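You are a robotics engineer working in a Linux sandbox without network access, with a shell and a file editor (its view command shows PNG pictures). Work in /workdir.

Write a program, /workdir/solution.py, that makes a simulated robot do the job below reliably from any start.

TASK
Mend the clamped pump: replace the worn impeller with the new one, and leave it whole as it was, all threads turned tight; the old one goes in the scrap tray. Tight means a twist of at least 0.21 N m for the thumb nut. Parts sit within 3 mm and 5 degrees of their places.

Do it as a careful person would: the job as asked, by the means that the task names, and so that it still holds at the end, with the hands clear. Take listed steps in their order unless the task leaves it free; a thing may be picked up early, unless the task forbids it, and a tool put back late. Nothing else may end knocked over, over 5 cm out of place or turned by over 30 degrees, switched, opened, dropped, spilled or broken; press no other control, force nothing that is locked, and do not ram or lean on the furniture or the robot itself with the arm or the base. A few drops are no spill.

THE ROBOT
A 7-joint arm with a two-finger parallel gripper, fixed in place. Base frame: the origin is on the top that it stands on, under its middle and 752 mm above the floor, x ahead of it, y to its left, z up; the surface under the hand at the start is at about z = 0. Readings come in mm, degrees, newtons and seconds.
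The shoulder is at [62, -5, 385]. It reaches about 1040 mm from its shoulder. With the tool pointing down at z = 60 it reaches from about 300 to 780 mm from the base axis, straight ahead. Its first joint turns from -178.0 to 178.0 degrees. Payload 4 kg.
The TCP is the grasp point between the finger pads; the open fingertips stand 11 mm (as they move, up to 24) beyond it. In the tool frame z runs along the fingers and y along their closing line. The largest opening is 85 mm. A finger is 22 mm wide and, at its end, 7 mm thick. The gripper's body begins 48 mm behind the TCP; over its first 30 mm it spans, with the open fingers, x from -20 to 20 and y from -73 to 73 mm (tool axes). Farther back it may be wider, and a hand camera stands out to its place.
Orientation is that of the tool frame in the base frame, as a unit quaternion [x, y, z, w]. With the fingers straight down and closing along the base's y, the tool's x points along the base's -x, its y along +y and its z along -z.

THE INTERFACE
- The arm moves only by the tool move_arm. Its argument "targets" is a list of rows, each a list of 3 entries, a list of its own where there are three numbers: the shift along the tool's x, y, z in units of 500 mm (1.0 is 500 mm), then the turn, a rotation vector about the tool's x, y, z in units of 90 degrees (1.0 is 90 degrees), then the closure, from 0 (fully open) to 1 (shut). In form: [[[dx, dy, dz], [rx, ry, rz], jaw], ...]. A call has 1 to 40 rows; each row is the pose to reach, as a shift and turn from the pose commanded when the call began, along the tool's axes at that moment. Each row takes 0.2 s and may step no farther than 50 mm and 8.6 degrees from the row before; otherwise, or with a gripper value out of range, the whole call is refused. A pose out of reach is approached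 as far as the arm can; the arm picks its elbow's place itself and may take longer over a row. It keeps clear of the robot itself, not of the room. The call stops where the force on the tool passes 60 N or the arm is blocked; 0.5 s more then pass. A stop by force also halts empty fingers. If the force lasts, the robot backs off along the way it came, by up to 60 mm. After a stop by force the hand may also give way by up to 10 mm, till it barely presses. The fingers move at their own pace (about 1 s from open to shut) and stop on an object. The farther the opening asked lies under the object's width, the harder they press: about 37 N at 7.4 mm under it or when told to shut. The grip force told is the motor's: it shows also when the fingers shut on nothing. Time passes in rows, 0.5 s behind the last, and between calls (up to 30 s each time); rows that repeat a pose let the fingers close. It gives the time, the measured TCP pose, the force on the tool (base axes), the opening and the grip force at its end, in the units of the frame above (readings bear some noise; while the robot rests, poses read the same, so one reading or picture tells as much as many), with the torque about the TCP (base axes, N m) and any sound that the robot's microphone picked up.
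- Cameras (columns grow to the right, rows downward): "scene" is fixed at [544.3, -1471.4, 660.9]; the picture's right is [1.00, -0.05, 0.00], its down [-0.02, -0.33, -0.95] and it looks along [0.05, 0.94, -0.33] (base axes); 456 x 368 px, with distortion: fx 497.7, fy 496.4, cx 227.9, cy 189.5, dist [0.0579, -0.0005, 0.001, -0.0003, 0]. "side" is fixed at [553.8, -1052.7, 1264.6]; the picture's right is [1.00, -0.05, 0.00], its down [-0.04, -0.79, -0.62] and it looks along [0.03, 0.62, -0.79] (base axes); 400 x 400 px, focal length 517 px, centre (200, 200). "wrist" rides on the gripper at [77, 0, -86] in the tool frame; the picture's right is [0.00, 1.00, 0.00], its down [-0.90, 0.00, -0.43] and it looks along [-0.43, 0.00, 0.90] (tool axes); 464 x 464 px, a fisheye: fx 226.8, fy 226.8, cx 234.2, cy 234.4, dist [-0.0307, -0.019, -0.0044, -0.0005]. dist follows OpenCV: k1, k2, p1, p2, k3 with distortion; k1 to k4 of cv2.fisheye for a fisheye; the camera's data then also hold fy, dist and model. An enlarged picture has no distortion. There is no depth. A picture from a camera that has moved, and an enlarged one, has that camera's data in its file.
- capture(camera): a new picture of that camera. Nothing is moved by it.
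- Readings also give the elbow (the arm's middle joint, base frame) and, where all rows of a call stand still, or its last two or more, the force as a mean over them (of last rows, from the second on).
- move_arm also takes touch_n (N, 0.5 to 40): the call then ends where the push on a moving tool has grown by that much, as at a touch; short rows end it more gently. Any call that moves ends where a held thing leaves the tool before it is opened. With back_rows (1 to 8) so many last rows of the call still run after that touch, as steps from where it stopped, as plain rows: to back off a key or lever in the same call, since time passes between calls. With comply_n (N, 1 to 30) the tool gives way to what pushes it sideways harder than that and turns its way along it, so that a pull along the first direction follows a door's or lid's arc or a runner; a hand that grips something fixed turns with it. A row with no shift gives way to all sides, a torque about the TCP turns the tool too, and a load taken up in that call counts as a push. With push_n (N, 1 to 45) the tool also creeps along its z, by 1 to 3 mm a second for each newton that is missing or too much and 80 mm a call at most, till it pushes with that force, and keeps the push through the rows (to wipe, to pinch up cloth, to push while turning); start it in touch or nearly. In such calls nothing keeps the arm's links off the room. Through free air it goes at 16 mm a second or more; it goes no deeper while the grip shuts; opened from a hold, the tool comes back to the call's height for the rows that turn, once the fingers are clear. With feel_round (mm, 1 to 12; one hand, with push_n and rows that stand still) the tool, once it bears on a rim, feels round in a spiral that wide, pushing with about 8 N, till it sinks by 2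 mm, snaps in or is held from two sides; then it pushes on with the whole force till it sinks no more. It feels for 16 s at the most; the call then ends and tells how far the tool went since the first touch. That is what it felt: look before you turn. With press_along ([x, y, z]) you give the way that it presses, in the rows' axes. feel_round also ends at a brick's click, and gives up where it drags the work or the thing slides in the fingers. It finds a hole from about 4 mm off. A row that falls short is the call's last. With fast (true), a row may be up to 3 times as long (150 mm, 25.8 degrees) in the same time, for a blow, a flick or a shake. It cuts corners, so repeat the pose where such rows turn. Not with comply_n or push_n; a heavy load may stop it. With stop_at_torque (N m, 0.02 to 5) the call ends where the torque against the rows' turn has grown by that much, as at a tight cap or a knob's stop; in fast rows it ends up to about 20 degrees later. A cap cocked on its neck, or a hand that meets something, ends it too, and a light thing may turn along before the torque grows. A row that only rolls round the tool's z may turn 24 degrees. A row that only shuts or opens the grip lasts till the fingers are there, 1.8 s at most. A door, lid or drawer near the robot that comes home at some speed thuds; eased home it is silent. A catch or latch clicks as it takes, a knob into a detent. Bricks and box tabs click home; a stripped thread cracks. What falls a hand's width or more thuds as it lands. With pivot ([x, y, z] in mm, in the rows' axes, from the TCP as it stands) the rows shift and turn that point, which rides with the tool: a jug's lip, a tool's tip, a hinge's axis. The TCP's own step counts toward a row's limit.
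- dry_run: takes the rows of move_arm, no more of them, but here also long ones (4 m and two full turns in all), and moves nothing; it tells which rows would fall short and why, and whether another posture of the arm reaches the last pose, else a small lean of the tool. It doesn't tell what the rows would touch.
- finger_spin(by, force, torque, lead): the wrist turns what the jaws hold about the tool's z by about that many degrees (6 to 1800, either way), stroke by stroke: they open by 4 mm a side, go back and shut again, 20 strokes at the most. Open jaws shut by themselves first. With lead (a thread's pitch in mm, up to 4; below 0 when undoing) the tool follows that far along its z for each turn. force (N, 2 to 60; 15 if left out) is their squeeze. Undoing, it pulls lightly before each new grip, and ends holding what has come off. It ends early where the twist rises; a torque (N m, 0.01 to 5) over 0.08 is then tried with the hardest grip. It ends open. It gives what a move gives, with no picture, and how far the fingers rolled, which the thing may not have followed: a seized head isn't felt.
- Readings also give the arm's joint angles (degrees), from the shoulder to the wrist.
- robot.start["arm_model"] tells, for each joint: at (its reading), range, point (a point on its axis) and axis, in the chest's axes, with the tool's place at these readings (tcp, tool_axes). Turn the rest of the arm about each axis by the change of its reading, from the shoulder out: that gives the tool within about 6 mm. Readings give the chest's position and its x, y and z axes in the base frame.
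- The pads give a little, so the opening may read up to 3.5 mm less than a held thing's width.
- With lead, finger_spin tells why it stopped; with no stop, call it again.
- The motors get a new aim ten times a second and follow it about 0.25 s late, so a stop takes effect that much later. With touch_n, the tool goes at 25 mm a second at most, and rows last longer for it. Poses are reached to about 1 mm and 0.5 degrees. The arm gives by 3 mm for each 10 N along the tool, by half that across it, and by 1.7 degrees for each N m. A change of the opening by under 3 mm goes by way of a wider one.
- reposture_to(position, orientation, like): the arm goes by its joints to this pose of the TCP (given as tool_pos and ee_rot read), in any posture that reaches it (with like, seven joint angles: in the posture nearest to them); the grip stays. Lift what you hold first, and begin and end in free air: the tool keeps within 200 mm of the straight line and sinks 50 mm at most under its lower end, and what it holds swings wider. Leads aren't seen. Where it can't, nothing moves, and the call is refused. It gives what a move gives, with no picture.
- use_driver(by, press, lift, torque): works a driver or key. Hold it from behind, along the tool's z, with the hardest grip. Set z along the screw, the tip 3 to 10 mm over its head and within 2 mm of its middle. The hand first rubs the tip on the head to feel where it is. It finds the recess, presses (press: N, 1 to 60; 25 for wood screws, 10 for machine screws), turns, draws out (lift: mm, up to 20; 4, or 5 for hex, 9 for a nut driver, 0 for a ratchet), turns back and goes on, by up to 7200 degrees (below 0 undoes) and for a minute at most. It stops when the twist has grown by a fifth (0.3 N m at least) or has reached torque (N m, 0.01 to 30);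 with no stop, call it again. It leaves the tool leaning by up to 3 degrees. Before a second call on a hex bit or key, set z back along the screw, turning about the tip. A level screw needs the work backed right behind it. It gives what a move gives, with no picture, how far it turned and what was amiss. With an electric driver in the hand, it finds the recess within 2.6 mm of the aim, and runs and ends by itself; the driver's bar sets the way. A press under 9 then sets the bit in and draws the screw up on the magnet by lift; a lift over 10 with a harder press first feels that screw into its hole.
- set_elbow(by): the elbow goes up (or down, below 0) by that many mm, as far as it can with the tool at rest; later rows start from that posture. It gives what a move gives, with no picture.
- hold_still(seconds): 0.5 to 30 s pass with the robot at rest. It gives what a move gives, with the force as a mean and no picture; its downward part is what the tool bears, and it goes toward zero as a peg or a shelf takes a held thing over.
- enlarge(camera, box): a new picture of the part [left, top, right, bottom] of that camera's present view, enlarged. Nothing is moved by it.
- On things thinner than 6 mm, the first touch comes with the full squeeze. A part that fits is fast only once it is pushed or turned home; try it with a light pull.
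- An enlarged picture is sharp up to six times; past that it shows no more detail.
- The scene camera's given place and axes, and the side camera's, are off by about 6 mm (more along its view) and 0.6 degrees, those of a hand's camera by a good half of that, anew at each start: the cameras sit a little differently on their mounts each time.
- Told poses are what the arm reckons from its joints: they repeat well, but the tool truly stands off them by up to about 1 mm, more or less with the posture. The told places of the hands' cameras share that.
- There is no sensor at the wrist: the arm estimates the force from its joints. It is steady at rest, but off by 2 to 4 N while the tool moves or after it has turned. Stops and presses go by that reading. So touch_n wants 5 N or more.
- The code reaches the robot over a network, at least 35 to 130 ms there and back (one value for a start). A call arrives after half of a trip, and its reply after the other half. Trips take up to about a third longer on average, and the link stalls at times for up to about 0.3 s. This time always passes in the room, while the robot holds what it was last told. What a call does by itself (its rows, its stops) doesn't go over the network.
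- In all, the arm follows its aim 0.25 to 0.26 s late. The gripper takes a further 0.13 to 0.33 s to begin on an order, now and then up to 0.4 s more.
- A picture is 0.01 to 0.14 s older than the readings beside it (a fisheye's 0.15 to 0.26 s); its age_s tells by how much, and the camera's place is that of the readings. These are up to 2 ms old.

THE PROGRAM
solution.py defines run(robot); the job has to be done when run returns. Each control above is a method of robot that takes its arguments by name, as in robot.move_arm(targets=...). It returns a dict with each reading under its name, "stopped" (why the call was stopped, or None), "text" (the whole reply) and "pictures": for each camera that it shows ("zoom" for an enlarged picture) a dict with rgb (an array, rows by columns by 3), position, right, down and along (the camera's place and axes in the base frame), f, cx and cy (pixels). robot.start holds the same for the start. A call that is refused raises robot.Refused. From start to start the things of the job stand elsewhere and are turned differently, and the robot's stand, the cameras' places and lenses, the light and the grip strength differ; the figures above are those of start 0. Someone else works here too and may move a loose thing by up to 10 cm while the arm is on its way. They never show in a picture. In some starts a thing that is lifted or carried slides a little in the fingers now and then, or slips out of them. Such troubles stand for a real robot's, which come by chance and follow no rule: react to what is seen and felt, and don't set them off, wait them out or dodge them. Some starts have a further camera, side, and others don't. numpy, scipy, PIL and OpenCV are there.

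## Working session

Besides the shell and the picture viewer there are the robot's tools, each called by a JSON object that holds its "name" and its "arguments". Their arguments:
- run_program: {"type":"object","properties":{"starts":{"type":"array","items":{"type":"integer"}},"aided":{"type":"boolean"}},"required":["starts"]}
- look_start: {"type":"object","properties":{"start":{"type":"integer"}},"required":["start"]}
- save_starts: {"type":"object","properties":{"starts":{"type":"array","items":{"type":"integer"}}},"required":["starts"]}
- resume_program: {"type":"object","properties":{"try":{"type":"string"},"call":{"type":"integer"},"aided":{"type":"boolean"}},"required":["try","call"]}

Start 0 reads:
t: 0.0
tool_pos: [524.7, -88.2, 422.0]
ee_rot: [-0.001, 1.0, 0.0, 0.0]
ft_force: [0.0, 0.0, 0.0]
wrist_torque: [0.0, 0.0, 0.0]
finger_gap: 85.1
gripper_force: 0.1
joint angles: [17.8, 26.3, 46.9, 76.4, -19.0, 85.2, -152.3]
elbow: [244.1, 50.9, 759.9]
chest position: [-0.0, -0.1, 384.8]
chest axes: [[1.0, 0.0, 0.0], [0.0, 1.0, 0.0], [0.0, 0.0, 1.0]]
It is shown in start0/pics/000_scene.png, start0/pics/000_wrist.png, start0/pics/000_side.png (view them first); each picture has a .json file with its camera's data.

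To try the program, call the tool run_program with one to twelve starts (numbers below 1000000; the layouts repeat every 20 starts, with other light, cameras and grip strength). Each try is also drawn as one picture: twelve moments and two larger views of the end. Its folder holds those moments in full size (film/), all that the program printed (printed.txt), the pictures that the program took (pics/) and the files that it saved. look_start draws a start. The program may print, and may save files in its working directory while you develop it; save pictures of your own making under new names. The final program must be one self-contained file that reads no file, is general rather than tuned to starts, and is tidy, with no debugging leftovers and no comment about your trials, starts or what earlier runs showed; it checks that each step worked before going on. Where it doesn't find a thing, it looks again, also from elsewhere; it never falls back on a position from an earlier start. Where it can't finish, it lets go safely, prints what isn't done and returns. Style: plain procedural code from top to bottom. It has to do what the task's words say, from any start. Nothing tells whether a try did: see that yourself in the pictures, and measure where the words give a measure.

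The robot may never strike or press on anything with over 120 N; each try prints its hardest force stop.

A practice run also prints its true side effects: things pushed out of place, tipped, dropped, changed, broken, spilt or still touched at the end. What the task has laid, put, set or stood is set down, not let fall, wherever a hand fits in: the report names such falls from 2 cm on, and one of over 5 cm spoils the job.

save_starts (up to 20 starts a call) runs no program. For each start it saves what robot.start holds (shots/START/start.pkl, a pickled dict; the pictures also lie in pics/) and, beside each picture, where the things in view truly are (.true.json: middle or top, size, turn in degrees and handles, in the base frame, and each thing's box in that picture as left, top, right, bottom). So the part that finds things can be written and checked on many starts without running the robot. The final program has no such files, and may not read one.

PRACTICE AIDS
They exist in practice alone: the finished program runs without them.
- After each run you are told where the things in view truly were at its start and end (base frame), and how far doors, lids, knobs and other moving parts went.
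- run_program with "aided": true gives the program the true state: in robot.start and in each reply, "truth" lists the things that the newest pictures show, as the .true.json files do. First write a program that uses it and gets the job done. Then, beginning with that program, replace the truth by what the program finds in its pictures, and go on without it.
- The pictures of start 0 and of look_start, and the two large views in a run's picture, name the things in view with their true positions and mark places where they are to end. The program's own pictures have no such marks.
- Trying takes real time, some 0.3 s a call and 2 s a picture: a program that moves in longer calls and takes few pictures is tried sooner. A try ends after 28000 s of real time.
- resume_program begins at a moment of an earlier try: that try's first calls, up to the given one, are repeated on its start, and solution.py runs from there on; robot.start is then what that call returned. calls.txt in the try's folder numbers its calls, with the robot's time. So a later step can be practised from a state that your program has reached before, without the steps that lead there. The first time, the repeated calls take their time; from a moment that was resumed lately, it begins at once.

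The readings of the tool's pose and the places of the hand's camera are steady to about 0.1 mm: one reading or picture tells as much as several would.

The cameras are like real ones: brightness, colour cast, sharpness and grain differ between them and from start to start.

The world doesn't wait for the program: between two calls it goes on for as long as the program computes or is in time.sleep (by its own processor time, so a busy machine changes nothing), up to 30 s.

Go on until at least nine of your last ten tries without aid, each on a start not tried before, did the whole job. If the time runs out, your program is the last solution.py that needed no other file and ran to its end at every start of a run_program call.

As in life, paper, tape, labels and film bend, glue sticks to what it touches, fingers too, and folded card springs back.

```bash
cd /workdir; ls -laR . | head -50; cat start0/pics/*.json; nproc; free -g; python3 -c "import cv2, scipy, numpy; print(cv2.__version__, scipy.__version__, numpy.__version__)"
```

```text
.:
total 16
drwxr-xr-x  4 agent agent 4096 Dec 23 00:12 .
drwxr-xr-x 22 root  root  4096 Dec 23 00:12 ..
drwxr-xr-x  2 agent agent 4096 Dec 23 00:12 pics
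drwxr-xr-x  3 agent agent 4096 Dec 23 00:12 start0

./pics:
total 8
drwxr-xr-x 2 agent agent 4096 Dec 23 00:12 .
drwxr-xr-x 4 agent agent 4096 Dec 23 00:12 ..

./start0:
total 12
drwxr-xr-x 3 agent agent 4096 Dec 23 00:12 .
drwxr-xr-x 4 agent agent 4096 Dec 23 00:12 ..
drwxr-xr-x 2 agent agent 4096 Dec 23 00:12 pics

./start0/pics:
total 772
drwxr-xr-x 2 agent agent   4096 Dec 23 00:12 .
drwxr-xr-x 3 agent agent   4096 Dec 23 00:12 ..
-rw-r--r-- 1 agent agent    275 Jan  1  1970 000_scene.json
-rw-r--r-- 1 agent agent 248613 Jan  1  1970 000_scene.png
-rw-r--r-- 1 agent agent    198 Jan  1  1970 000_side.json
-rw-r--r-- 1 agent agent 268276 Jan  1  1970 000_side.png
-rw-r--r-- 1 agent agent    270 Jan  1  1970 000_wrist.json
-rw-r--r-- 1 agent agent 248540 Jan  1  1970 000_wrist.png
{"position": [544.3, -1471.4, 660.9], "right": [0.9985, -0.0541, 0.0], "down": [-0.0177, -0.3263, -0.9451], "along": [0.0512, 0.9437, -0.3268], "f": 497.7, "cx": 227.9, "cy": 189.5, "fy": 496.4, "dist": [0.0579, -0.0005, 0.001, -0.0003, 0], "model": "radial", "age_s": 0.084}{"position": [553.8, -1052.7, 1264.6], "right": [0.9987, -0.0513, 0.0], "down": [-0.0404, -0.7863, -0.6165], "along": [0.0317, 0.6156, -0.7874], "f": 517.3, "cx": 200.0, "cy": 200.0, "age_s": 0.107}{"position": [447.2, -88.1, 507.3], "right": [-0.0021, 1.0, -0.0004], "down": [0.9027, 0.002, 0.4301], "along": [0.4301, 0.0005, -0.9027], "f": 226.8, "cx": 234.2, "cy": 234.4, "fy": 226.8, "dist": [-0.0307, -0.019, -0.0044, -0.0005], "model": "fisheye", "age_s": 0.168}2
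               total        used        free      shared  buff/cache   available
Mem:               3           0           3           0           0           3
Swap:              0           0           0
4.12.0 1.16.1 2.3.5
```

View /workdir/start0/pics/000_scene.png

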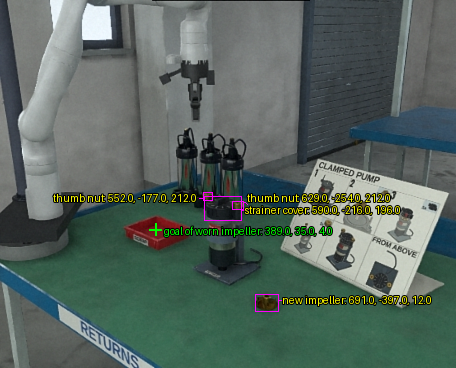

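View /workdir/start0/pics/000_wrist.png

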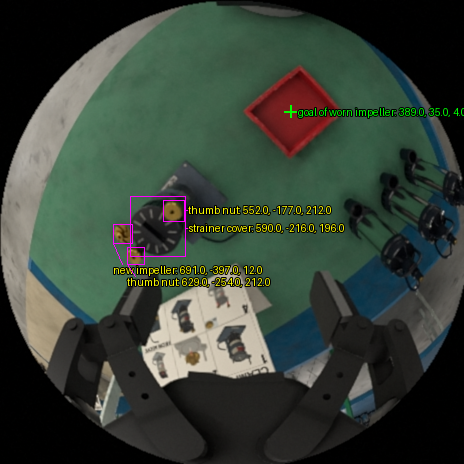

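View /workdir/start0/pics/000_side.png

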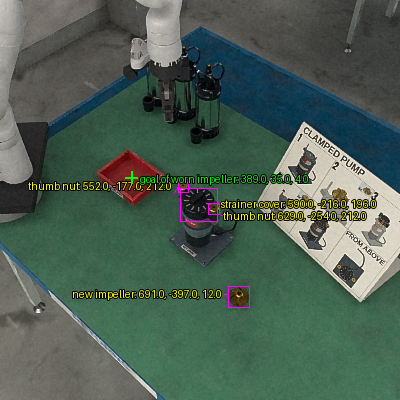

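{"name": "save_starts", "arguments": {"starts": [0,1,2,3,4,5,6,7,8,9,10,11,12,13,14,15,16,17,18,19]}}

```text
shots/0: start.pkl, pics/000_scene.true.json, pics/000_wrist.true.json, pics/000_side.true.json
shots/1: start.pkl, pics/000_scene.true.json, pics/000_wrist.true.json, pics/000_side.true.json
shots/2: start.pkl, pics/000_scene.true.json, pics/000_wrist.true.json, pics/000_side.true.json
shots/3: start.pkl, pics/000_scene.true.json, pics/000_wrist.true.json, pics/000_side.true.json
shots/4: start.pkl, pics/000_scene.true.json, pics/000_wrist.true.json, pics/000_side.true.json
shots/5: start.pkl, pics/000_scene.true.json, pics/000_wrist.true.json, pics/000_side.true.json
shots/6: start.pkl, pics/000_scene.true.json, pics/000_wrist.true.json, pics/000_side.true.json
shots/7: start.pkl, pics/000_scene.true.json, pics/000_wrist.true.json, pics/000_side.true.json
shots/8: start.pkl, pics/000_scene.true.json, pics/000_wrist.true.json, pics/000_side.true.json
shots/9: start.pkl, pics/000_scene.true.json, pics/000_wrist.true.json, pics/000_side.true.json
shots/10: start.pkl, pics/000_scene.true.json, pics/000_wrist.true.json, pics/000_side.true.json
shots/11: start.pkl, pics/000_scene.true.json, pics/000_wrist.true.json, pics/000_side.true.json
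shots/12: start.pkl, pics/000_scene.true.json, pics/000_wrist.true.json, pics/000_side.true.json
shots/13: start.pkl, pics/000_scene.true.json, pics/000_wrist.true.json, pics/000_side.true.json
shots/14: start.pkl, pics/000_scene.true.json, pics/000_wrist.true.json, pics/000_side.true.json
shots/15: start.pkl, pics/000_scene.true.json, pics/000_wrist.true.json, pics/000_side.true.json
shots/16: start.pkl, pics/000_scene.true.json, pics/000_wrist.true.json, pics/000_side.true.json
shots/17: start.pkl, pics/000_scene.true.json, pics/000_wrist.true.json, pics/000_side.true.json
shots/18: start.pkl, pics/000_scene.true.json, pics/000_wrist.true.json, pics/000_side.true.json
shots/19: start.pkl, pics/000_scene.true.json, pics/000_wrist.true.json, pics/000_side.true.json
```

```bash
cd /workdir; ls shots/0 shots/0/pics; cat shots/0/pics/*true.json; python3 -c "
import pickle
d=pickle.load(open('shots/0/start.pkl','rb'))
for k,v in d.items():
    if k!='pictures': print(k,repr(v))
for k,v in d['pictures'].items(): print(k,{a:(b if a!='rgb' else b.shape) for a,b in v.items()})
"
```

```text
shots/0:
pics
start.pkl

shots/0/pics:
000_scene.json
000_scene.png
000_scene.true.json
000_side.json
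000_side.png
000_side.true.json
000_wrist.json
000_wrist.png
000_wrist.true.json
{"time_s": 0.0, "things": [{"name": "new impeller", "centre": [691.0, -397.0, 12.0], "size": [56.0, 55.0, 24.0], "yaw": 92.0, "tilt": 0, "foot_top_z": [0.0, 24.0], "box": [255, 294, 278, 311]}, {"name": "strainer cover", "centre": [590.0, -216.0, 196.0], "size": [127.0, 86.0, 47.0], "yaw": -45.0, "tilt": 0, "foot_top_z": [172.0, 219.0], "box": [204, 196, 241, 220]}, {"name": "thumb nut", "centre": [552.0, -177.0, 212.0], "size": [28.0, 28.0, 16.0], "yaw": -45.0, "tilt": 0, "foot_top_z": [204.0, 220.0], "box": [203, 192, 212, 200]}, {"name": "thumb nut", "centre": [629.0, -254.0, 212.0], "size": [28.0, 28.0, 16.0], "yaw": -45.0, "tilt": 0, "foot_top_z": [204.0, 220.0], "box": [232, 201, 243, 209]}, {"name": "scrap tray", "top": [389.0, 35.0, 4.0], "size": [148.0, 118.0], "yaw": -45.0}]}{"time_s": 0.0, "things": [{"name": "new impeller", "centre": [691.0, -397.0, 12.0], "size": [56.0, 55.0, 24.0], "yaw": 92.0, "tilt": 0, "foot_top_z": [0.0, 24.0], "box": [228, 286, 249, 307]}, {"name": "strainer cover", "centre": [590.0, -216.0, 196.0], "size": [127.0, 86.0, 47.0], "yaw": -45.0, "tilt": 0, "foot_top_z": [172.0, 219.0], "box": [180, 188, 217, 221]}, {"name": "thumb nut", "centre": [552.0, -177.0, 212.0], "size": [28.0, 28.0, 16.0], "yaw": -45.0, "tilt": 0, "foot_top_z": [204.0, 220.0], "box": [178, 182, 188, 192]}, {"name": "thumb nut", "centre": [629.0, -254.0, 212.0], "size": [28.0, 28.0, 16.0], "yaw": -45.0, "tilt": 0, "foot_top_z": [204.0, 220.0], "box": [208, 203, 219, 214]}, {"name": "scrap tray", "top": [389.0, 35.0, 4.0], "size": [148.0, 118.0], "yaw": -45.0}]}{"time_s": 0.0, "things": [{"name": "new impeller", "centre": [691.0, -397.0, 12.0], "size": [56.0, 55.0, 24.0], "yaw": 92.0, "tilt":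 0, "foot_top_z": [0.0, 24.0], "box": [113, 224, 132, 243]}, {"name": "strainer cover", "centre": [590.0, -216.0, 196.0], "size": [127.0, 86.0, 47.0], "yaw": -45.0, "tilt": 0, "foot_top_z": [172.0, 219.0], "box": [130, 196, 185, 256]}, {"name": "thumb nut", "centre": [552.0, -177.0, 212.0], "size": [28.0, 28.0, 16.0], "yaw": -45.0, "tilt": 0, "foot_top_z": [204.0, 220.0], "box": [163, 200, 184, 221]}, {"name": "thumb nut", "centre": [629.0, -254.0, 212.0], "size": [28.0, 28.0, 16.0], "yaw": -45.0, "tilt": 0, "foot_top_z": [204.0, 220.0], "box": [127, 247, 144, 264]}, {"name": "scrap tray", "top": [389.0, 35.0, 4.0], "size": [148.0, 118.0], "yaw": -45.0}]}stopped None
text 't: 0.0\ntool_pos: [524.7, -88.2, 422.0]\nee_rot: [-0.001, 1.0, 0.0, 0.0]\nft_force: [0.0, 0.0, 0.0]\nwrist_torque: [0.0, 0.0, 0.0]\nfinger_gap: 85.1\ngripper_force: 0.1\njoint angles: [17.8, 26.3, 46.9, 76.4, -19.0, 85.2, -152.3]\nelbow: [244.1, 50.9, 759.9]\nchest position: [-0.0, -0.1, 384.8]\nchest axes: [[1.0, 0.0, 0.0], [0.0, 1.0, 0.0], [0.0, 0.0, 1.0]]'
t 0.0
tool_pos [524.7, -88.2, 422.0]
ee_rot [-0.001, 1.0, 0.0, 0.0]
ft_force [0.0, 0.0, 0.0]
wrist_torque [0.0, 0.0, 0.0]
finger_gap 85.1
gripper_force 0.1
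joint angles [17.8, 26.3, 46.9, 76.4, -19.0, 85.2, -152.3]
elbow [244.1, 50.9, 759.9]
chest position [-0.0, -0.1, 384.8]
chest axes [[1.0, 0.0, 0.0], [0.0, 1.0, 0.0], [0.0, 0.0, 1.0]]
arm_model {'at': [17.82, 26.33, 46.9, 76.39, -18.96, 85.16, -152.34], 'range': [[-175.0, 175.0], [-126.0, 126.0], [-175.0, 175.0], [2.0, 145.0], [-175.0, 175.0], [-117.0, 117.0], [-175.0, 175.0]], 'point': [[60.0, 0.0, -128.3], [61.6, -5.1, 0.0], [152.4, 17.4, 188.6], [243.9, 51.4, 375.1], [430.6, -39.4, 355.6], [524.3, -88.1, 346.7], [524.5, -88.1, 179.3]], 'axis': [[0.0, 0.0, 1.0], [-0.306, 0.952, 0.0], [-0.4223, -0.1358, -0.8962], [0.4139, 0.8507, -0.3239], [-0.8832, 0.4615, 0.0836], [0.4631, 0.8863, -0.0001], [-0.0006, 0.0004, 1.0]], 'slides': [False, False, False, False, False, False, False], 'tcp': [524.5, -88.1, 37.2], 'tool_axes': [[-1.0, -0.0012, -0.0006], [-0.0012, 1.0, -0.0004], [0.0006, -0.0004, -1.0]]}
scene {'position': array([  544.3, -1471.4,   660.9]), 'right': array([ 0.9985, -0.0541,  0.    ]), 'down': array([-0.0177, -0.3263, -0.9451]), 'along': array([ 0.0512,  0.9437, -0.3268]), 'f': 497.7, 'cx': 227.9, 'cy': 189.5, 'fy': 496.4, 'dist': array([ 0.0579, -0.0005,  0.001 , -0.0003,  0.    ]), 'model': 'radial', 'age_s': 0.084, 'rgb': (368, 456, 3)}
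wrist {'position': array([447.2, -88.1, 507.3]), 'right': array([-2.1e-03,  1.0e+00, -4.0e-04]), 'down': array([0.9027, 0.002 , 0.4301]), 'along': array([ 4.301e-01,  5.000e-04, -9.027e-01]), 'f': 226.8, 'cx': 234.2, 'cy': 234.4, 'fy': 226.8, 'dist': array([-0.0307, -0.019 , -0.0044, -0.0005]), 'model': 'fisheye', 'age_s': 0.168, 'rgb': (464, 464, 3)}
side {'position': array([  553.8, -1052.7,  1264.6]), 'right': array([ 0.9987, -0.0513,  0.    ]), 'down': array([-0.0404, -0.7863, -0.6165]), 'along': array([ 0.0317,  0.6156, -0.7874]), 'f': 517.3, 'cx': 200.0, 'cy': 200.0, 'age_s': 0.107, 'rgb': (400, 400, 3)}
```

```bash
cd /workdir; python3 -c "
import pickle,json,glob
import numpy as np,cv2
ims={'scene':[],'wrist':[],'side':[]}
for s in range(20):
    d=pickle.load(open(f'shots/{s}/start.pkl','rb'))
    print(s,d['tool_pos'],d['ee_rot'],d['joint angles'] if 'joint angles' in d else '',[ (k,np.round(v['position']).tolist(),v['rgb'].shape[:2]) for k,v in d['pictures'].items()])
    seen={}
    for f in glob.glob(f'shots/{s}/pics/*true.json'):
        j=json.load(open(f))
        for t in (j if isinstance(j,list) else j.get('things',j)):
            t=dict(t); t.pop('box',None)
            seen[json.dumps(t)]=1
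    for k in seen: print('    ',k)
    for k in ims:
        if k in d['pictures']: ims[k].append(cv2.resize(d['pictures'][k]['rgb'],(400,400 if k!='scene' else 320)))
for k,v in ims.items():
    while len(v)<20: v.append(v[0]*0)
    cv2.imwrite(f'/tmp/all_{k}.png',np.vstack([np.hstack(v[i*5:i*5+5]) for i in range(4)])[...,::-1])
"
```

```text
0 [524.7, -88.2, 422.0] [-0.001, 1.0, 0.0, 0.0] [17.8, 26.3, 46.9, 76.4, -19.0, 85.2, -152.3] [('scene', [544.0, -1471.0, 661.0], (368, 456)), ('wrist', [447.0, -88.0, 507.0], (464, 464)), ('side', [554.0, -1053.0, 1265.0], (400, 400))]
     {"name": "new impeller", "centre": [691.0, -397.0, 12.0], "size": [56.0, 55.0, 24.0], "yaw": 92.0, "tilt": 0, "foot_top_z": [0.0, 24.0]}
     {"name": "strainer cover", "centre": [590.0, -216.0, 196.0], "size": [127.0, 86.0, 47.0], "yaw": -45.0, "tilt": 0, "foot_top_z": [172.0, 219.0]}
     {"name": "thumb nut", "centre": [552.0, -177.0, 212.0], "size": [28.0, 28.0, 16.0], "yaw": -45.0, "tilt": 0, "foot_top_z": [204.0, 220.0]}
     {"name": "thumb nut", "centre": [629.0, -254.0, 212.0], "size": [28.0, 28.0, 16.0], "yaw": -45.0, "tilt": 0, "foot_top_z": [204.0, 220.0]}
     {"name": "scrap tray", "top": [389.0, 35.0, 4.0], "size": [148.0, 118.0], "yaw": -45.0}
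1 [455.8, 60.0, 432.0] [0.001, 1.0, -0.002, 0.002] [-36.6, 24.9, -68.2, 86.1, 23.4, 84.5, 148.0] [('scene', [360.0, -1046.0, 457.0], (368, 456)), ('wrist', [378.0, 60.0, 517.0], (464, 464)), ('side', [717.0, -787.0, 883.0], (400, 400))]
     {"name": "new impeller", "centre": [676.0, -303.0, 12.0], "size": [56.0, 55.0, 24.0], "yaw": -18.0, "tilt": 0, "foot_top_z": [0.0, 24.0]}
     {"name": "strainer cover", "centre": [484.0, -180.0, 196.0], "size": [127.0, 86.0, 47.0], "yaw": -45.0, "tilt": 0, "foot_top_z": [172.0, 219.0]}
     {"name": "thumb nut", "centre": [446.0, -142.0, 212.0], "size": [28.0, 28.0, 16.0], "yaw": -45.0, "tilt": 0, "foot_top_z": [204.0, 220.0]}
     {"name": "thumb nut", "centre": [523.0, -219.0, 212.0], "size": [28.0, 28.0, 16.0], "yaw": -45.0, "tilt": 0, "foot_top_z": [204.0, 220.0]}
     {"name": "scrap tray", "top": [283.0, 71.0, 4.0], "size": [148.0, 118.0], "yaw": -45.0}
     {"name": "submersible pump", "centre": [533.0, 277.0, 140.0], "size": [86.0, 141.0, 280.0], "yaw": -41.0, "tilt": 0, "foot_top_z": [0.0, 280.0]}
2 [431.0, 12.2, 478.0] [0.0, 1.0, -0.001, 0.002] [-52.2, 30.7, -91.2, 83.4, 31.1, 96.2, 144.7] [('scene', [-248.0, -382.0, 419.0], (368, 456)), ('wrist', [354.0, 13.0, 563.0], (464, 464)), ('side', [464.0, 918.0, 794.0], (400, 400))]
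     {"name": "new impeller", "centre": [432.0, -34.0, 12.0], "size": [56.0, 55.0, 24.0], "yaw": -69.0, "tilt": 0, "foot_top_z": [0.0, 24.0]}
     {"name": "strainer cover", "centre": [491.0, 117.0, 196.0], "size": [127.0, 86.0, 47.0], "yaw": -135.0, "tilt": 0, "foot_top_z": [172.0, 219.0]}
     {"name": "thumb nut", "centre": [530.0, 155.0, 212.0], "size": [28.0, 28.0, 16.0], "yaw": -135.0, "tilt": 0, "foot_top_z": [204.0, 220.0]}
     {"name": "thumb nut", "centre": [453.0, 78.0, 212.0], "size": [28.0, 28.0, 16.0], "yaw": -135.0, "tilt": 0, "foot_top_z": [204.0, 220.0]}
     {"name": "scrap tray", "top": [743.0, 318.0, 4.0], "size": [148.0, 118.0], "yaw": -135.0}
     {"name": "leaflet", "centre": [512.0, -184.0, 133.0], "size": [420.0, 193.0, 265.0], "yaw": -131.0, "tilt": 0, "foot_top_z": [0.0, 265.0]}
3 [-38.3, -374.3, 415.4] [-0.001, 1.0, 0.0, 0.0] [-101.9, 11.0, 3.7, 92.4, -0.7, 76.6, -74.2] [('scene', [-466.0, -1133.0, 418.0], (368, 456)), ('wrist', [-114.0, -375.0, 501.0], (464, 464)), ('side', [-162.0, -1562.0, 914.0], (400, 400))]
     {"name": "new impeller", "centre": [237.0, -763.0, 12.0], "size": [56.0, 55.0, 24.0], "yaw": -156.0, "tilt": 0, "foot_top_z": [0.0, 24.0]}
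     {"name": "strainer cover", "centre": [265.0, -570.0, 196.0], "size": [127.0, 86.0, 47.0], "yaw": -90.0, "tilt": 0, "foot_top_z": [172.0, 219.0]}
     {"name": "thumb nut", "centre": [265.0, -516.0, 212.0], "size": [28.0, 28.0, 16.0], "yaw": -90.0, "tilt": 0, "foot_top_z": [204.0, 220.0]}
     {"name": "thumb nut", "centre": [265.0, -624.0, 212.0], "size": [28.0, 28.0, 16.0], "yaw": -90.0, "tilt": 0, "foot_top_z": [204.0, 220.0]}
     {"name": "scrap tray", "top": [300.0, -250.0, 4.0], "size": [148.0, 118.0], "yaw": -90.0}
4 [447.6, 104.3, 426.0] [0.0, 1.0, -0.001, 0.0] [-29.4, 24.8, -66.6, 86.7, 22.9, 83.4, 142.1] [('scene', [983.0, -1042.0, 648.0], (368, 456)), ('wrist', [371.0, 105.0, 512.0], (464, 464)), ('side', [-35.0, -363.0, 1000.0], (400, 400))]
     {"name": "new impeller", "centre": [697.0, -375.0, 12.0], "size": [56.0, 55.0, 24.0], "yaw": 171.0, "tilt": 0, "foot_top_z": [0.0, 24.0]}
     {"name": "strainer cover", "centre": [590.0, -216.0, 196.0], "size": [127.0, 86.0, 47.0], "yaw": -45.0, "tilt": 0, "foot_top_z": [172.0, 219.0]}
     {"name": "thumb nut", "centre": [552.0, -177.0, 212.0], "size": [28.0, 28.0, 16.0], "yaw": -45.0, "tilt": 0, "foot_top_z": [204.0, 220.0]}
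     {"name": "thumb nut", "centre": [629.0, -254.0, 212.0], "size": [28.0, 28.0, 16.0], "yaw": -45.0, "tilt": 0, "foot_top_z": [204.0, 220.0]}
     {"name": "scrap tray", "top": [389.0, 35.0, 4.0], "size": [148.0, 118.0], "yaw": -45.0}
     {"name": "submersible pump", "centre": [639.0, 242.0, 140.0], "size": [86.0, 141.0, 280.0], "yaw": -41.0, "tilt": 0, "foot_top_z": [0.0, 280.0]}
     {"name": "submersible pump", "centre": [563.0, 339.0, 140.0], "size": [86.0, 141.0, 280.0], "yaw": -51.0, "tilt": 0, "foot_top_z": [0.0, 280.0]}
     {"name": "scrap tray", "centre": [389.0, 35.0, 18.0], "size": [160.0, 130.0, 35.0], "yaw": -45.0, "tilt": 0, "foot_top_z": [0.0, 35.0]}
5 [-52.3, 372.4, 450.6] [0.001, 1.0, 0.0, 0.0] [89.0, 11.8, -22.0, 85.9, 4.4, 83.1, 68.7] [('scene', [1525.0, 938.0, 695.0], (368, 456)), ('wrist', [-129.0, 372.0, 536.0], (464, 464)), ('side', [1267.0, 679.0, 1194.0], (400, 400))]
     {"name": "new impeller", "centre": [458.0, 626.0, 12.0], "size": [56.0, 55.0, 24.0], "yaw": -4.0, "tilt": 0, "foot_top_z": [0.0, 24.0]}
     {"name": "strainer cover", "centre": [286.0, 520.0, 196.0], "size": [127.0, 86.0, 47.0], "yaw": 45.0, "tilt": 0, "foot_top_z": [172.0, 219.0]}
     {"name": "thumb nut", "centre": [248.0, 482.0, 212.0], "size": [28.0, 28.0, 16.0], "yaw": 45.0, "tilt": 0, "foot_top_z": [204.0, 220.0]}
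     {"name": "thumb nut", "centre": [324.0, 558.0, 212.0], "size": [28.0, 28.0, 16.0], "yaw": 45.0, "tilt": 0, "foot_top_z": [204.0, 220.0]}
     {"name": "scrap tray", "top": [228.0, 385.0, 4.0], "size": [148.0, 118.0], "yaw": 147.0}
     {"name": "submersible pump", "centre": [-171.0, 568.0, 140.0], "size": [86.0, 141.0, 280.0], "yaw": 49.0, "tilt": 0, "foot_top_z": [0.0, 280.0]}
     {"name": "submersible pump", "centre": [-268.0, 492.0, 140.0], "size": [86.0, 141.0, 280.0], "yaw": 39.0, "tilt": 0, "foot_top_z": [0.0, 280.0]}
6 [338.5, -311.4, 438.4] [0.0, 1.0, -0.001, 0.0] [-44.8, 14.5, 4.8, 83.5, -1.2, 81.9, -130.4] [('scene', [251.0, -1402.0, 702.0], (368, 456)), ('wrist', [261.0, -311.0, 524.0], (464, 464)), ('side', [625.0, -780.0, 996.0], (400, 400))]
     {"name": "new impeller", "centre": [642.0, -247.0, 12.0], "size": [56.0, 55.0, 24.0], "yaw": 30.0, "tilt": 0, "foot_top_z": [0.0, 24.0]}
     {"name": "strainer cover", "centre": [484.0, -180.0, 196.0], "size": [127.0, 86.0, 47.0], "yaw": -45.0, "tilt": 0, "foot_top_z": [172.0, 219.0]}
     {"name": "thumb nut", "centre": [446.0, -142.0, 212.0], "size": [28.0, 28.0, 16.0], "yaw": -45.0, "tilt": 0, "foot_top_z": [204.0, 220.0]}
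     {"name": "thumb nut", "centre": [523.0, -219.0, 212.0], "size": [28.0, 28.0, 16.0], "yaw": -45.0, "tilt": 0, "foot_top_z": [204.0, 220.0]}
     {"name": "scrap tray", "top": [283.0, 71.0, 4.0], "size": [148.0, 118.0], "yaw": -45.0}
7 [355.8, 120.4, 505.0] [0.001, 1.0, 0.001, -0.001] [-15.2, 2.2, -38.4, 86.7, 1.2, 91.7, 156.7] [('scene', [1628.0, -258.0, 672.0], (368, 456)), ('wrist', [278.0, 120.0, 590.0], (464, 464)), ('side', [994.0, -209.0, 942.0], (400, 400))]
     {"name": "new impeller", "centre": [624.0, 282.0, 12.0], "size": [56.0, 55.0, 24.0], "yaw": -107.0, "tilt": 0, "foot_top_z": [0.0, 24.0]}
     {"name": "strainer cover", "centre": [470.0, 265.0, 196.0], "size": [127.0, 86.0, 47.0], "yaw": 0.0, "tilt": 0, "foot_top_z": [172.0, 219.0]}
     {"name": "thumb nut", "centre": [416.0, 265.0, 212.0], "size": [28.0, 28.0, 16.0], "yaw": 0.0, "tilt": 0, "foot_top_z": [204.0, 220.0]}
     {"name": "thumb nut", "centre": [524.0, 265.0, 212.0], "size": [28.0, 28.0, 16.0], "yaw": 0.0, "tilt": 0, "foot_top_z": [204.0, 220.0]}
     {"name": "scrap tray", "top": [150.0, 300.0, 4.0], "size": [148.0, 118.0], "yaw": 0.0}
8 [459.5, 20.3, 464.8] [0.001, 1.0, 0.0, 0.0] [-41.5, 23.5, -67.4, 80.8, 21.5, 89.7, 155.7] [('scene', [-26.0, -516.0, 589.0], (368, 456)), ('wrist', [383.0, 21.0, 550.0], (464, 464)), ('side', [1426.0, -126.0, 1209.0], (400, 400))]
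     {"name": "new impeller", "centre": [692.0, 277.0, 12.0], "size": [56.0, 55.0, 24.0], "yaw": 51.0, "tilt": 0, "foot_top_z": [0.0, 24.0]}
     {"name": "strainer cover", "centre": [470.0, 265.0, 196.0], "size": [127.0, 86.0, 47.0], "yaw": 0.0, "tilt": 0, "foot_top_z": [172.0, 219.0]}
     {"name": "thumb nut", "centre": [416.0, 265.0, 212.0], "size": [28.0, 28.0, 16.0], "yaw": 0.0, "tilt": 0, "foot_top_z": [204.0, 220.0]}
     {"name": "thumb nut", "centre": [524.0, 265.0, 212.0], "size": [28.0, 28.0, 16.0], "yaw": 0.0, "tilt": 0, "foot_top_z": [204.0, 220.0]}
     {"name": "scrap tray", "top": [150.0, 300.0, 4.0], "size": [148.0, 118.0], "yaw": 0.0}
9 [381.8, 256.3, 490.1] [0.001, 1.0, 0.0, 0.0] [31.4, 13.7, -9.5, 75.4, 2.3, 91.0, 139.3] [('scene', [1503.0, -522.0, 790.0], (368, 456)), ('wrist', [305.0, 256.0, 576.0], (464, 464)), ('side', [976.0, -188.0, 1028.0], (400, 400))]
     {"name": "new impeller", "centre": [600.0, 222.0, 12.0], "size": [56.0, 55.0, 24.0], "yaw": -12.0, "tilt": 0, "foot_top_z": [0.0, 24.0]}
     {"name": "strainer cover", "centre": [470.0, 215.0, 196.0], "size": [127.0, 86.0, 47.0], "yaw": 0.0, "tilt": 0, "foot_top_z": [172.0, 219.0]}
     {"name": "thumb nut", "centre": [416.0, 215.0, 212.0], "size": [28.0, 28.0, 16.0], "yaw": 0.0, "tilt": 0, "foot_top_z": [204.0, 220.0]}
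     {"name": "thumb nut", "centre": [524.0, 215.0, 212.0], "size": [28.0, 28.0, 16.0], "yaw": 0.0, "tilt": 0, "foot_top_z": [204.0, 220.0]}
     {"name": "scrap tray", "top": [150.0, 250.0, 4.0], "size": [148.0, 118.0], "yaw": 0.0}
10 [139.3, 349.1, 459.9] [0.0, 1.0, 0.0, 0.0] [76.6, 6.2, -0.4, 89.9, 0.0, 83.8, 103.0] [('scene', [-222.0, 1592.0, 527.0], (368, 456)), ('wrist', [62.0, 349.0, 545.0], (464, 464)), ('side', [627.0, 904.0, 994.0], (400, 400))]
     {"name": "new impeller", "centre": [325.0, 287.0, 12.0], "size": [56.0, 55.0, 24.0], "yaw": 137.0, "tilt": 0, "foot_top_z": [0.0, 24.0]}
     {"name": "strainer cover", "centre": [265.0, 430.0, 196.0], "size": [127.0, 86.0, 47.0], "yaw": -90.0, "tilt": 0, "foot_top_z": [172.0, 219.0]}
     {"name": "thumb nut", "centre": [265.0, 484.0, 212.0], "size": [28.0, 28.0, 16.0], "yaw": -90.0, "tilt": 0, "foot_top_z": [204.0, 220.0]}
     {"name": "thumb nut", "centre": [265.0, 376.0, 212.0], "size": [28.0, 28.0, 16.0], "yaw": -90.0, "tilt": 0, "foot_top_z": [204.0, 220.0]}
     {"name": "scrap tray", "top": [300.0, 750.0, 4.0], "size": [148.0, 118.0], "yaw": -90.0}
11 [-96.4, -363.8, 479.7] [0.0, 1.0, 0.0, 0.0] [-110.7, 11.1, 3.6, 80.5, -0.7, 88.5, -65.8] [('scene', [1017.0, -431.0, 643.0], (368, 456)), ('wrist', [-174.0, -364.0, 565.0], (464, 464)), ('side', [-386.0, -667.0, 995.0], (400, 400))]
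     {"name": "new impeller", "centre": [0.0, -421.0, 12.0], "size": [56.0, 55.0, 24.0], "yaw": -98.0, "tilt": 0, "foot_top_z": [0.0, 24.0]}
     {"name": "strainer cover", "centre": [117.0, -491.0, 196.0], "size": [127.0, 86.0, 47.0], "yaw": 135.0, "tilt": 0, "foot_top_z": [172.0, 219.0]}
     {"name": "thumb nut", "centre": [155.0, -530.0, 212.0], "size": [28.0, 28.0, 16.0], "yaw": 135.0, "tilt": 0, "foot_top_z": [204.0, 220.0]}
     {"name": "thumb nut", "centre": [79.0, -453.0, 212.0], "size": [28.0, 28.0, 16.0], "yaw": 135.0, "tilt": 0, "foot_top_z": [204.0, 220.0]}
     {"name": "scrap tray", "top": [318.0, -742.0, 4.0], "size": [148.0, 118.0], "yaw": 135.0}
     {"name": "leaflet", "centre": [-231.0, -426.0, 133.0], "size": [420.0, 193.0, 265.0], "yaw": 134.0, "tilt": 0, "foot_top_z": [0.0, 265.0]}
12 [376.5, 0.4, 474.0] [-0.001, 1.0, -0.001, 0.0] [-113.2, -29.5, -71.5, 92.2, -28.0, 97.0, -139.4] [('scene', [1295.0, -268.0, 638.0], (368, 456)), ('wrist', [300.0, -0.0, 560.0], (464, 464)), ('side', [1239.0, -233.0, 1274.0], (400, 400))]
     {"name": "new impeller", "centre": [662.0, 215.0, 12.0], "size": [56.0, 55.0, 24.0], "yaw": 156.0, "tilt": 0, "foot_top_z": [0.0, 24.0]}
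     {"name": "strainer cover", "centre": [520.0, 165.0, 196.0], "size": [127.0, 86.0, 47.0], "yaw": 0.0, "tilt": 0, "foot_top_z": [172.0, 219.0]}
     {"name": "thumb nut", "centre": [466.0, 165.0, 212.0], "size": [28.0, 28.0, 16.0], "yaw": 0.0, "tilt": 0, "foot_top_z": [204.0, 220.0]}
     {"name": "thumb nut", "centre": [574.0, 165.0, 212.0], "size": [28.0, 28.0, 16.0], "yaw": 0.0, "tilt": 0, "foot_top_z": [204.0, 220.0]}
     {"name": "scrap tray", "top": [200.0, 200.0, 4.0], "size": [148.0, 118.0], "yaw": 0.0}
13 [378.4, 261.1, 457.3] [0.001, 1.0, 0.0, 0.0] [24.5, 14.7, -19.7, 80.9, 4.9, 85.2, 135.9] [('scene', [1388.0, -77.0, 653.0], (368, 456)), ('wrist', [301.0, 261.0, 543.0], (464, 464)), ('side', [112.0, -466.0, 874.0], (400, 400))]
     {"name": "new impeller", "centre": [543.0, 130.0, 12.0], "size": [56.0, 55.0, 24.0], "yaw": 137.0, "tilt": 0, "foot_top_z": [0.0, 24.0]}
     {"name": "strainer cover", "centre": [520.0, 265.0, 196.0], "size": [127.0, 86.0, 47.0], "yaw": 0.0, "tilt": 0, "foot_top_z": [172.0, 219.0]}
     {"name": "thumb nut", "centre": [466.0, 265.0, 212.0], "size": [28.0, 28.0, 16.0], "yaw": 0.0, "tilt": 0, "foot_top_z": [204.0, 220.0]}
     {"name": "thumb nut", "centre": [574.0, 265.0, 212.0], "size": [28.0, 28.0, 16.0], "yaw": 0.0, "tilt": 0, "foot_top_z": [204.0, 220.0]}
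     {"name": "scrap tray", "top": [200.0, 300.0, 4.0], "size": [148.0, 118.0], "yaw": 0.0}
14 [459.0, -36.8, 467.4] [0.001, 1.0, 0.0, 0.001] [122.1, -39.6, 80.8, 83.4, 39.9, 100.9, 145.0] [('scene', [1002.0, 1028.0, 530.0], (368, 456)), ('wrist', [381.0, -37.0, 553.0], (464, 464)), ('side', [1040.0, -222.0, 989.0], (400, 400))]
     {"name": "new impeller", "centre": [359.0, 211.0, 12.0], "size": [56.0, 55.0, 24.0], "yaw": -152.0, "tilt": 0, "foot_top_z": [0.0, 24.0]}
     {"name": "strainer cover", "centre": [520.0, 165.0, 196.0], "size": [127.0, 86.0, 47.0], "yaw": 0.0, "tilt": 0, "foot_top_z": [172.0, 219.0]}
     {"name": "thumb nut", "centre": [466.0, 165.0, 212.0], "size": [28.0, 28.0, 16.0], "yaw": 0.0, "tilt": 0, "foot_top_z": [204.0, 220.0]}
     {"name": "thumb nut", "centre": [574.0, 165.0, 212.0], "size": [28.0, 28.0, 16.0], "yaw": 0.0, "tilt": 0, "foot_top_z": [204.0, 220.0]}
     {"name": "scrap tray", "top": [200.0, 200.0, 4.0], "size": [148.0, 118.0], "yaw": 0.0}
15 [376.0, -9.9, 471.5] [-0.001, 1.0, -0.001, 0.0] [-114.9, -29.5, -71.6, 92.6, -28.0, 96.5, -137.6] [('scene', [839.0, -1590.0, 593.0], (368, 456)), ('wrist', [300.0, -10.0, 557.0], (464, 464)), ('side', [810.0, -1199.0, 1233.0], (400, 400))]
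     {"name": "new impeller", "centre": [654.0, -497.0, 12.0], "size": [56.0, 55.0, 24.0], "yaw": 128.0, "tilt": 0, "foot_top_z": [0.0, 24.0]}
     {"name": "strainer cover", "centre": [590.0, -216.0, 196.0], "size": [127.0, 86.0, 47.0], "yaw": -45.0, "tilt": 0, "foot_top_z": [172.0, 219.0]}
     {"name": "thumb nut", "centre": [552.0, -177.0, 212.0], "size": [28.0, 28.0, 16.0], "yaw": -45.0, "tilt": 0, "foot_top_z": [204.0, 220.0]}
     {"name": "thumb nut", "centre": [629.0, -254.0, 212.0], "size": [28.0, 28.0, 16.0], "yaw": -45.0, "tilt": 0, "foot_top_z": [204.0, 220.0]}
     {"name": "scrap tray", "top": [389.0, 35.0, 4.0], "size": [148.0, 118.0], "yaw": -45.0}
16 [344.6, 263.4, 504.8] [0.0, 1.0, 0.0, 0.0] [44.1, 10.0, 1.9, 77.2, -0.4, 92.8, 137.7] [('scene', [1682.0, -369.0, 576.0], (368, 456)), ('wrist', [268.0, 264.0, 590.0], (464, 464)), ('side', [1149.0, -169.0, 918.0], (400, 400))]
     {"name": "new impeller", "centre": [602.0, 259.0, 12.0], "size": [56.0, 55.0, 24.0], "yaw": -143.0, "tilt": 0, "foot_top_z": [0.0, 24.0]}
     {"name": "strainer cover", "centre": [470.0, 265.0, 196.0], "size": [127.0, 86.0, 47.0], "yaw": 0.0, "tilt": 0, "foot_top_z": [172.0, 219.0]}
     {"name": "thumb nut", "centre": [416.0, 265.0, 212.0], "size": [28.0, 28.0, 16.0], "yaw": 0.0, "tilt": 0, "foot_top_z": [204.0, 220.0]}
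     {"name": "thumb nut", "centre": [524.0, 265.0, 212.0], "size": [28.0, 28.0, 16.0], "yaw": 0.0, "tilt": 0, "foot_top_z": [204.0, 220.0]}
     {"name": "scrap tray", "top": [150.0, 300.0, 4.0], "size": [148.0, 118.0], "yaw": 0.0}
17 [457.4, -47.8, 490.4] [0.0, 1.0, 0.0, 0.0] [46.1, 33.6, 97.9, 79.4, -34.3, 103.2, -135.5] [('scene', [1758.0, -314.0, 718.0], (368, 456)), ('wrist', [381.0, -49.0, 576.0], (464, 464)), ('side', [1126.0, -101.0, 1048.0], (400, 400))]
     {"name": "new impeller", "centre": [675.0, 159.0, 12.0], "size": [56.0, 55.0, 24.0], "yaw": 95.0, "tilt": 0, "foot_top_z": [0.0, 24.0]}
     {"name": "strainer cover", "centre": [570.0, 265.0, 196.0], "size": [127.0, 86.0, 47.0], "yaw": 0.0, "tilt": 0, "foot_top_z": [172.0, 219.0]}
     {"name": "thumb nut", "centre": [516.0, 265.0, 212.0], "size": [28.0, 28.0, 16.0], "yaw": 0.0, "tilt": 0, "foot_top_z": [204.0, 220.0]}
     {"name": "thumb nut", "centre": [624.0, 265.0, 212.0], "size": [28.0, 28.0, 16.0], "yaw": 0.0, "tilt": 0, "foot_top_z": [204.0, 220.0]}
     {"name": "scrap tray", "top": [250.0, 300.0, 4.0], "size": [148.0, 118.0], "yaw": 0.0}
18 [194.6, 416.6, 426.6] [0.001, 1.0, -0.001, -0.001] [69.5, 17.8, -3.3, 81.3, 0.9, 81.0, 107.1] [('scene', [1168.0, -302.0, 429.0], (368, 456)), ('wrist', [118.0, 416.0, 512.0], (464, 464)), ('side', [1177.0, -305.0, 1142.0], (400, 400))]
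     {"name": "new impeller", "centre": [585.0, 375.0, 12.0], "size": [56.0, 55.0, 24.0], "yaw": 5.0, "tilt": 0, "foot_top_z": [0.0, 24.0]}
     {"name": "strainer cover", "centre": [470.0, 265.0, 196.0], "size": [127.0, 86.0, 47.0], "yaw": 0.0, "tilt": 0, "foot_top_z": [172.0, 219.0]}
     {"name": "thumb nut", "centre": [416.0, 265.0, 212.0], "size": [28.0, 28.0, 16.0], "yaw": 0.0, "tilt": 0, "foot_top_z": [204.0, 220.0]}
     {"name": "thumb nut", "centre": [524.0, 265.0, 212.0], "size": [28.0, 28.0, 16.0], "yaw": 0.0, "tilt": 0, "foot_top_z": [204.0, 220.0]}
     {"name": "scrap tray", "top": [150.0, 300.0, 4.0], "size": [148.0, 118.0], "yaw": 0.0}
     {"name": "submersible pump", "centre": [181.0, 622.0, 140.0], "size": [86.0, 141.0, 280.0], "yaw": 4.0, "tilt": 0, "foot_top_z": [0.0, 280.0]}
     {"name": "submersible pump", "centre": [59.0, 638.0, 140.0], "size": [86.0, 141.0, 280.0], "yaw": -6.0, "tilt": 0, "foot_top_z": [0.0, 280.0]}
     {"name": "scrap tray", "centre": [150.0, 300.0, 18.0], "size": [160.0, 130.0, 35.0], "yaw": 0.0, "tilt": 0, "foot_top_z": [0.0, 35.0]}
19 [394.6, -161.1, 471.1] [0.0, 1.0, 0.0, 0.0] [-3.4, 7.8, 26.7, 86.7, -3.5, 86.3, -149.9] [('scene', [741.0, -1359.0, 643.0], (368, 456)), ('wrist', [318.0, -161.0, 557.0], (464, 464)), ('side', [913.0, -785.0, 792.0], (400, 400))]
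     {"name": "new impeller", "centre": [580.0, -292.0, 12.0], "size": [56.0, 55.0, 24.0], "yaw": 102.0, "tilt": 0, "foot_top_z": [0.0, 24.0]}
     {"name": "strainer cover", "centre": [520.0, -145.0, 196.0], "size": [127.0, 86.0, 47.0], "yaw": -45.0, "tilt": 0, "foot_top_z": [172.0, 219.0]}
     {"name": "thumb nut", "centre": [482.0, -107.0, 212.0], "size": [28.0, 28.0, 16.0], "yaw": -45.0, "tilt": 0, "foot_top_z": [204.0, 220.0]}
     {"name": "thumb nut", "centre": [558.0, -183.0, 212.0], "size": [28.0, 28.0, 16.0], "yaw": -45.0, "tilt": 0, "foot_top_z": [204.0, 220.0]}
     {"name": "scrap tray", "top": [318.0, 106.0, 4.0], "size": [148.0, 118.0], "yaw": -45.0}
```

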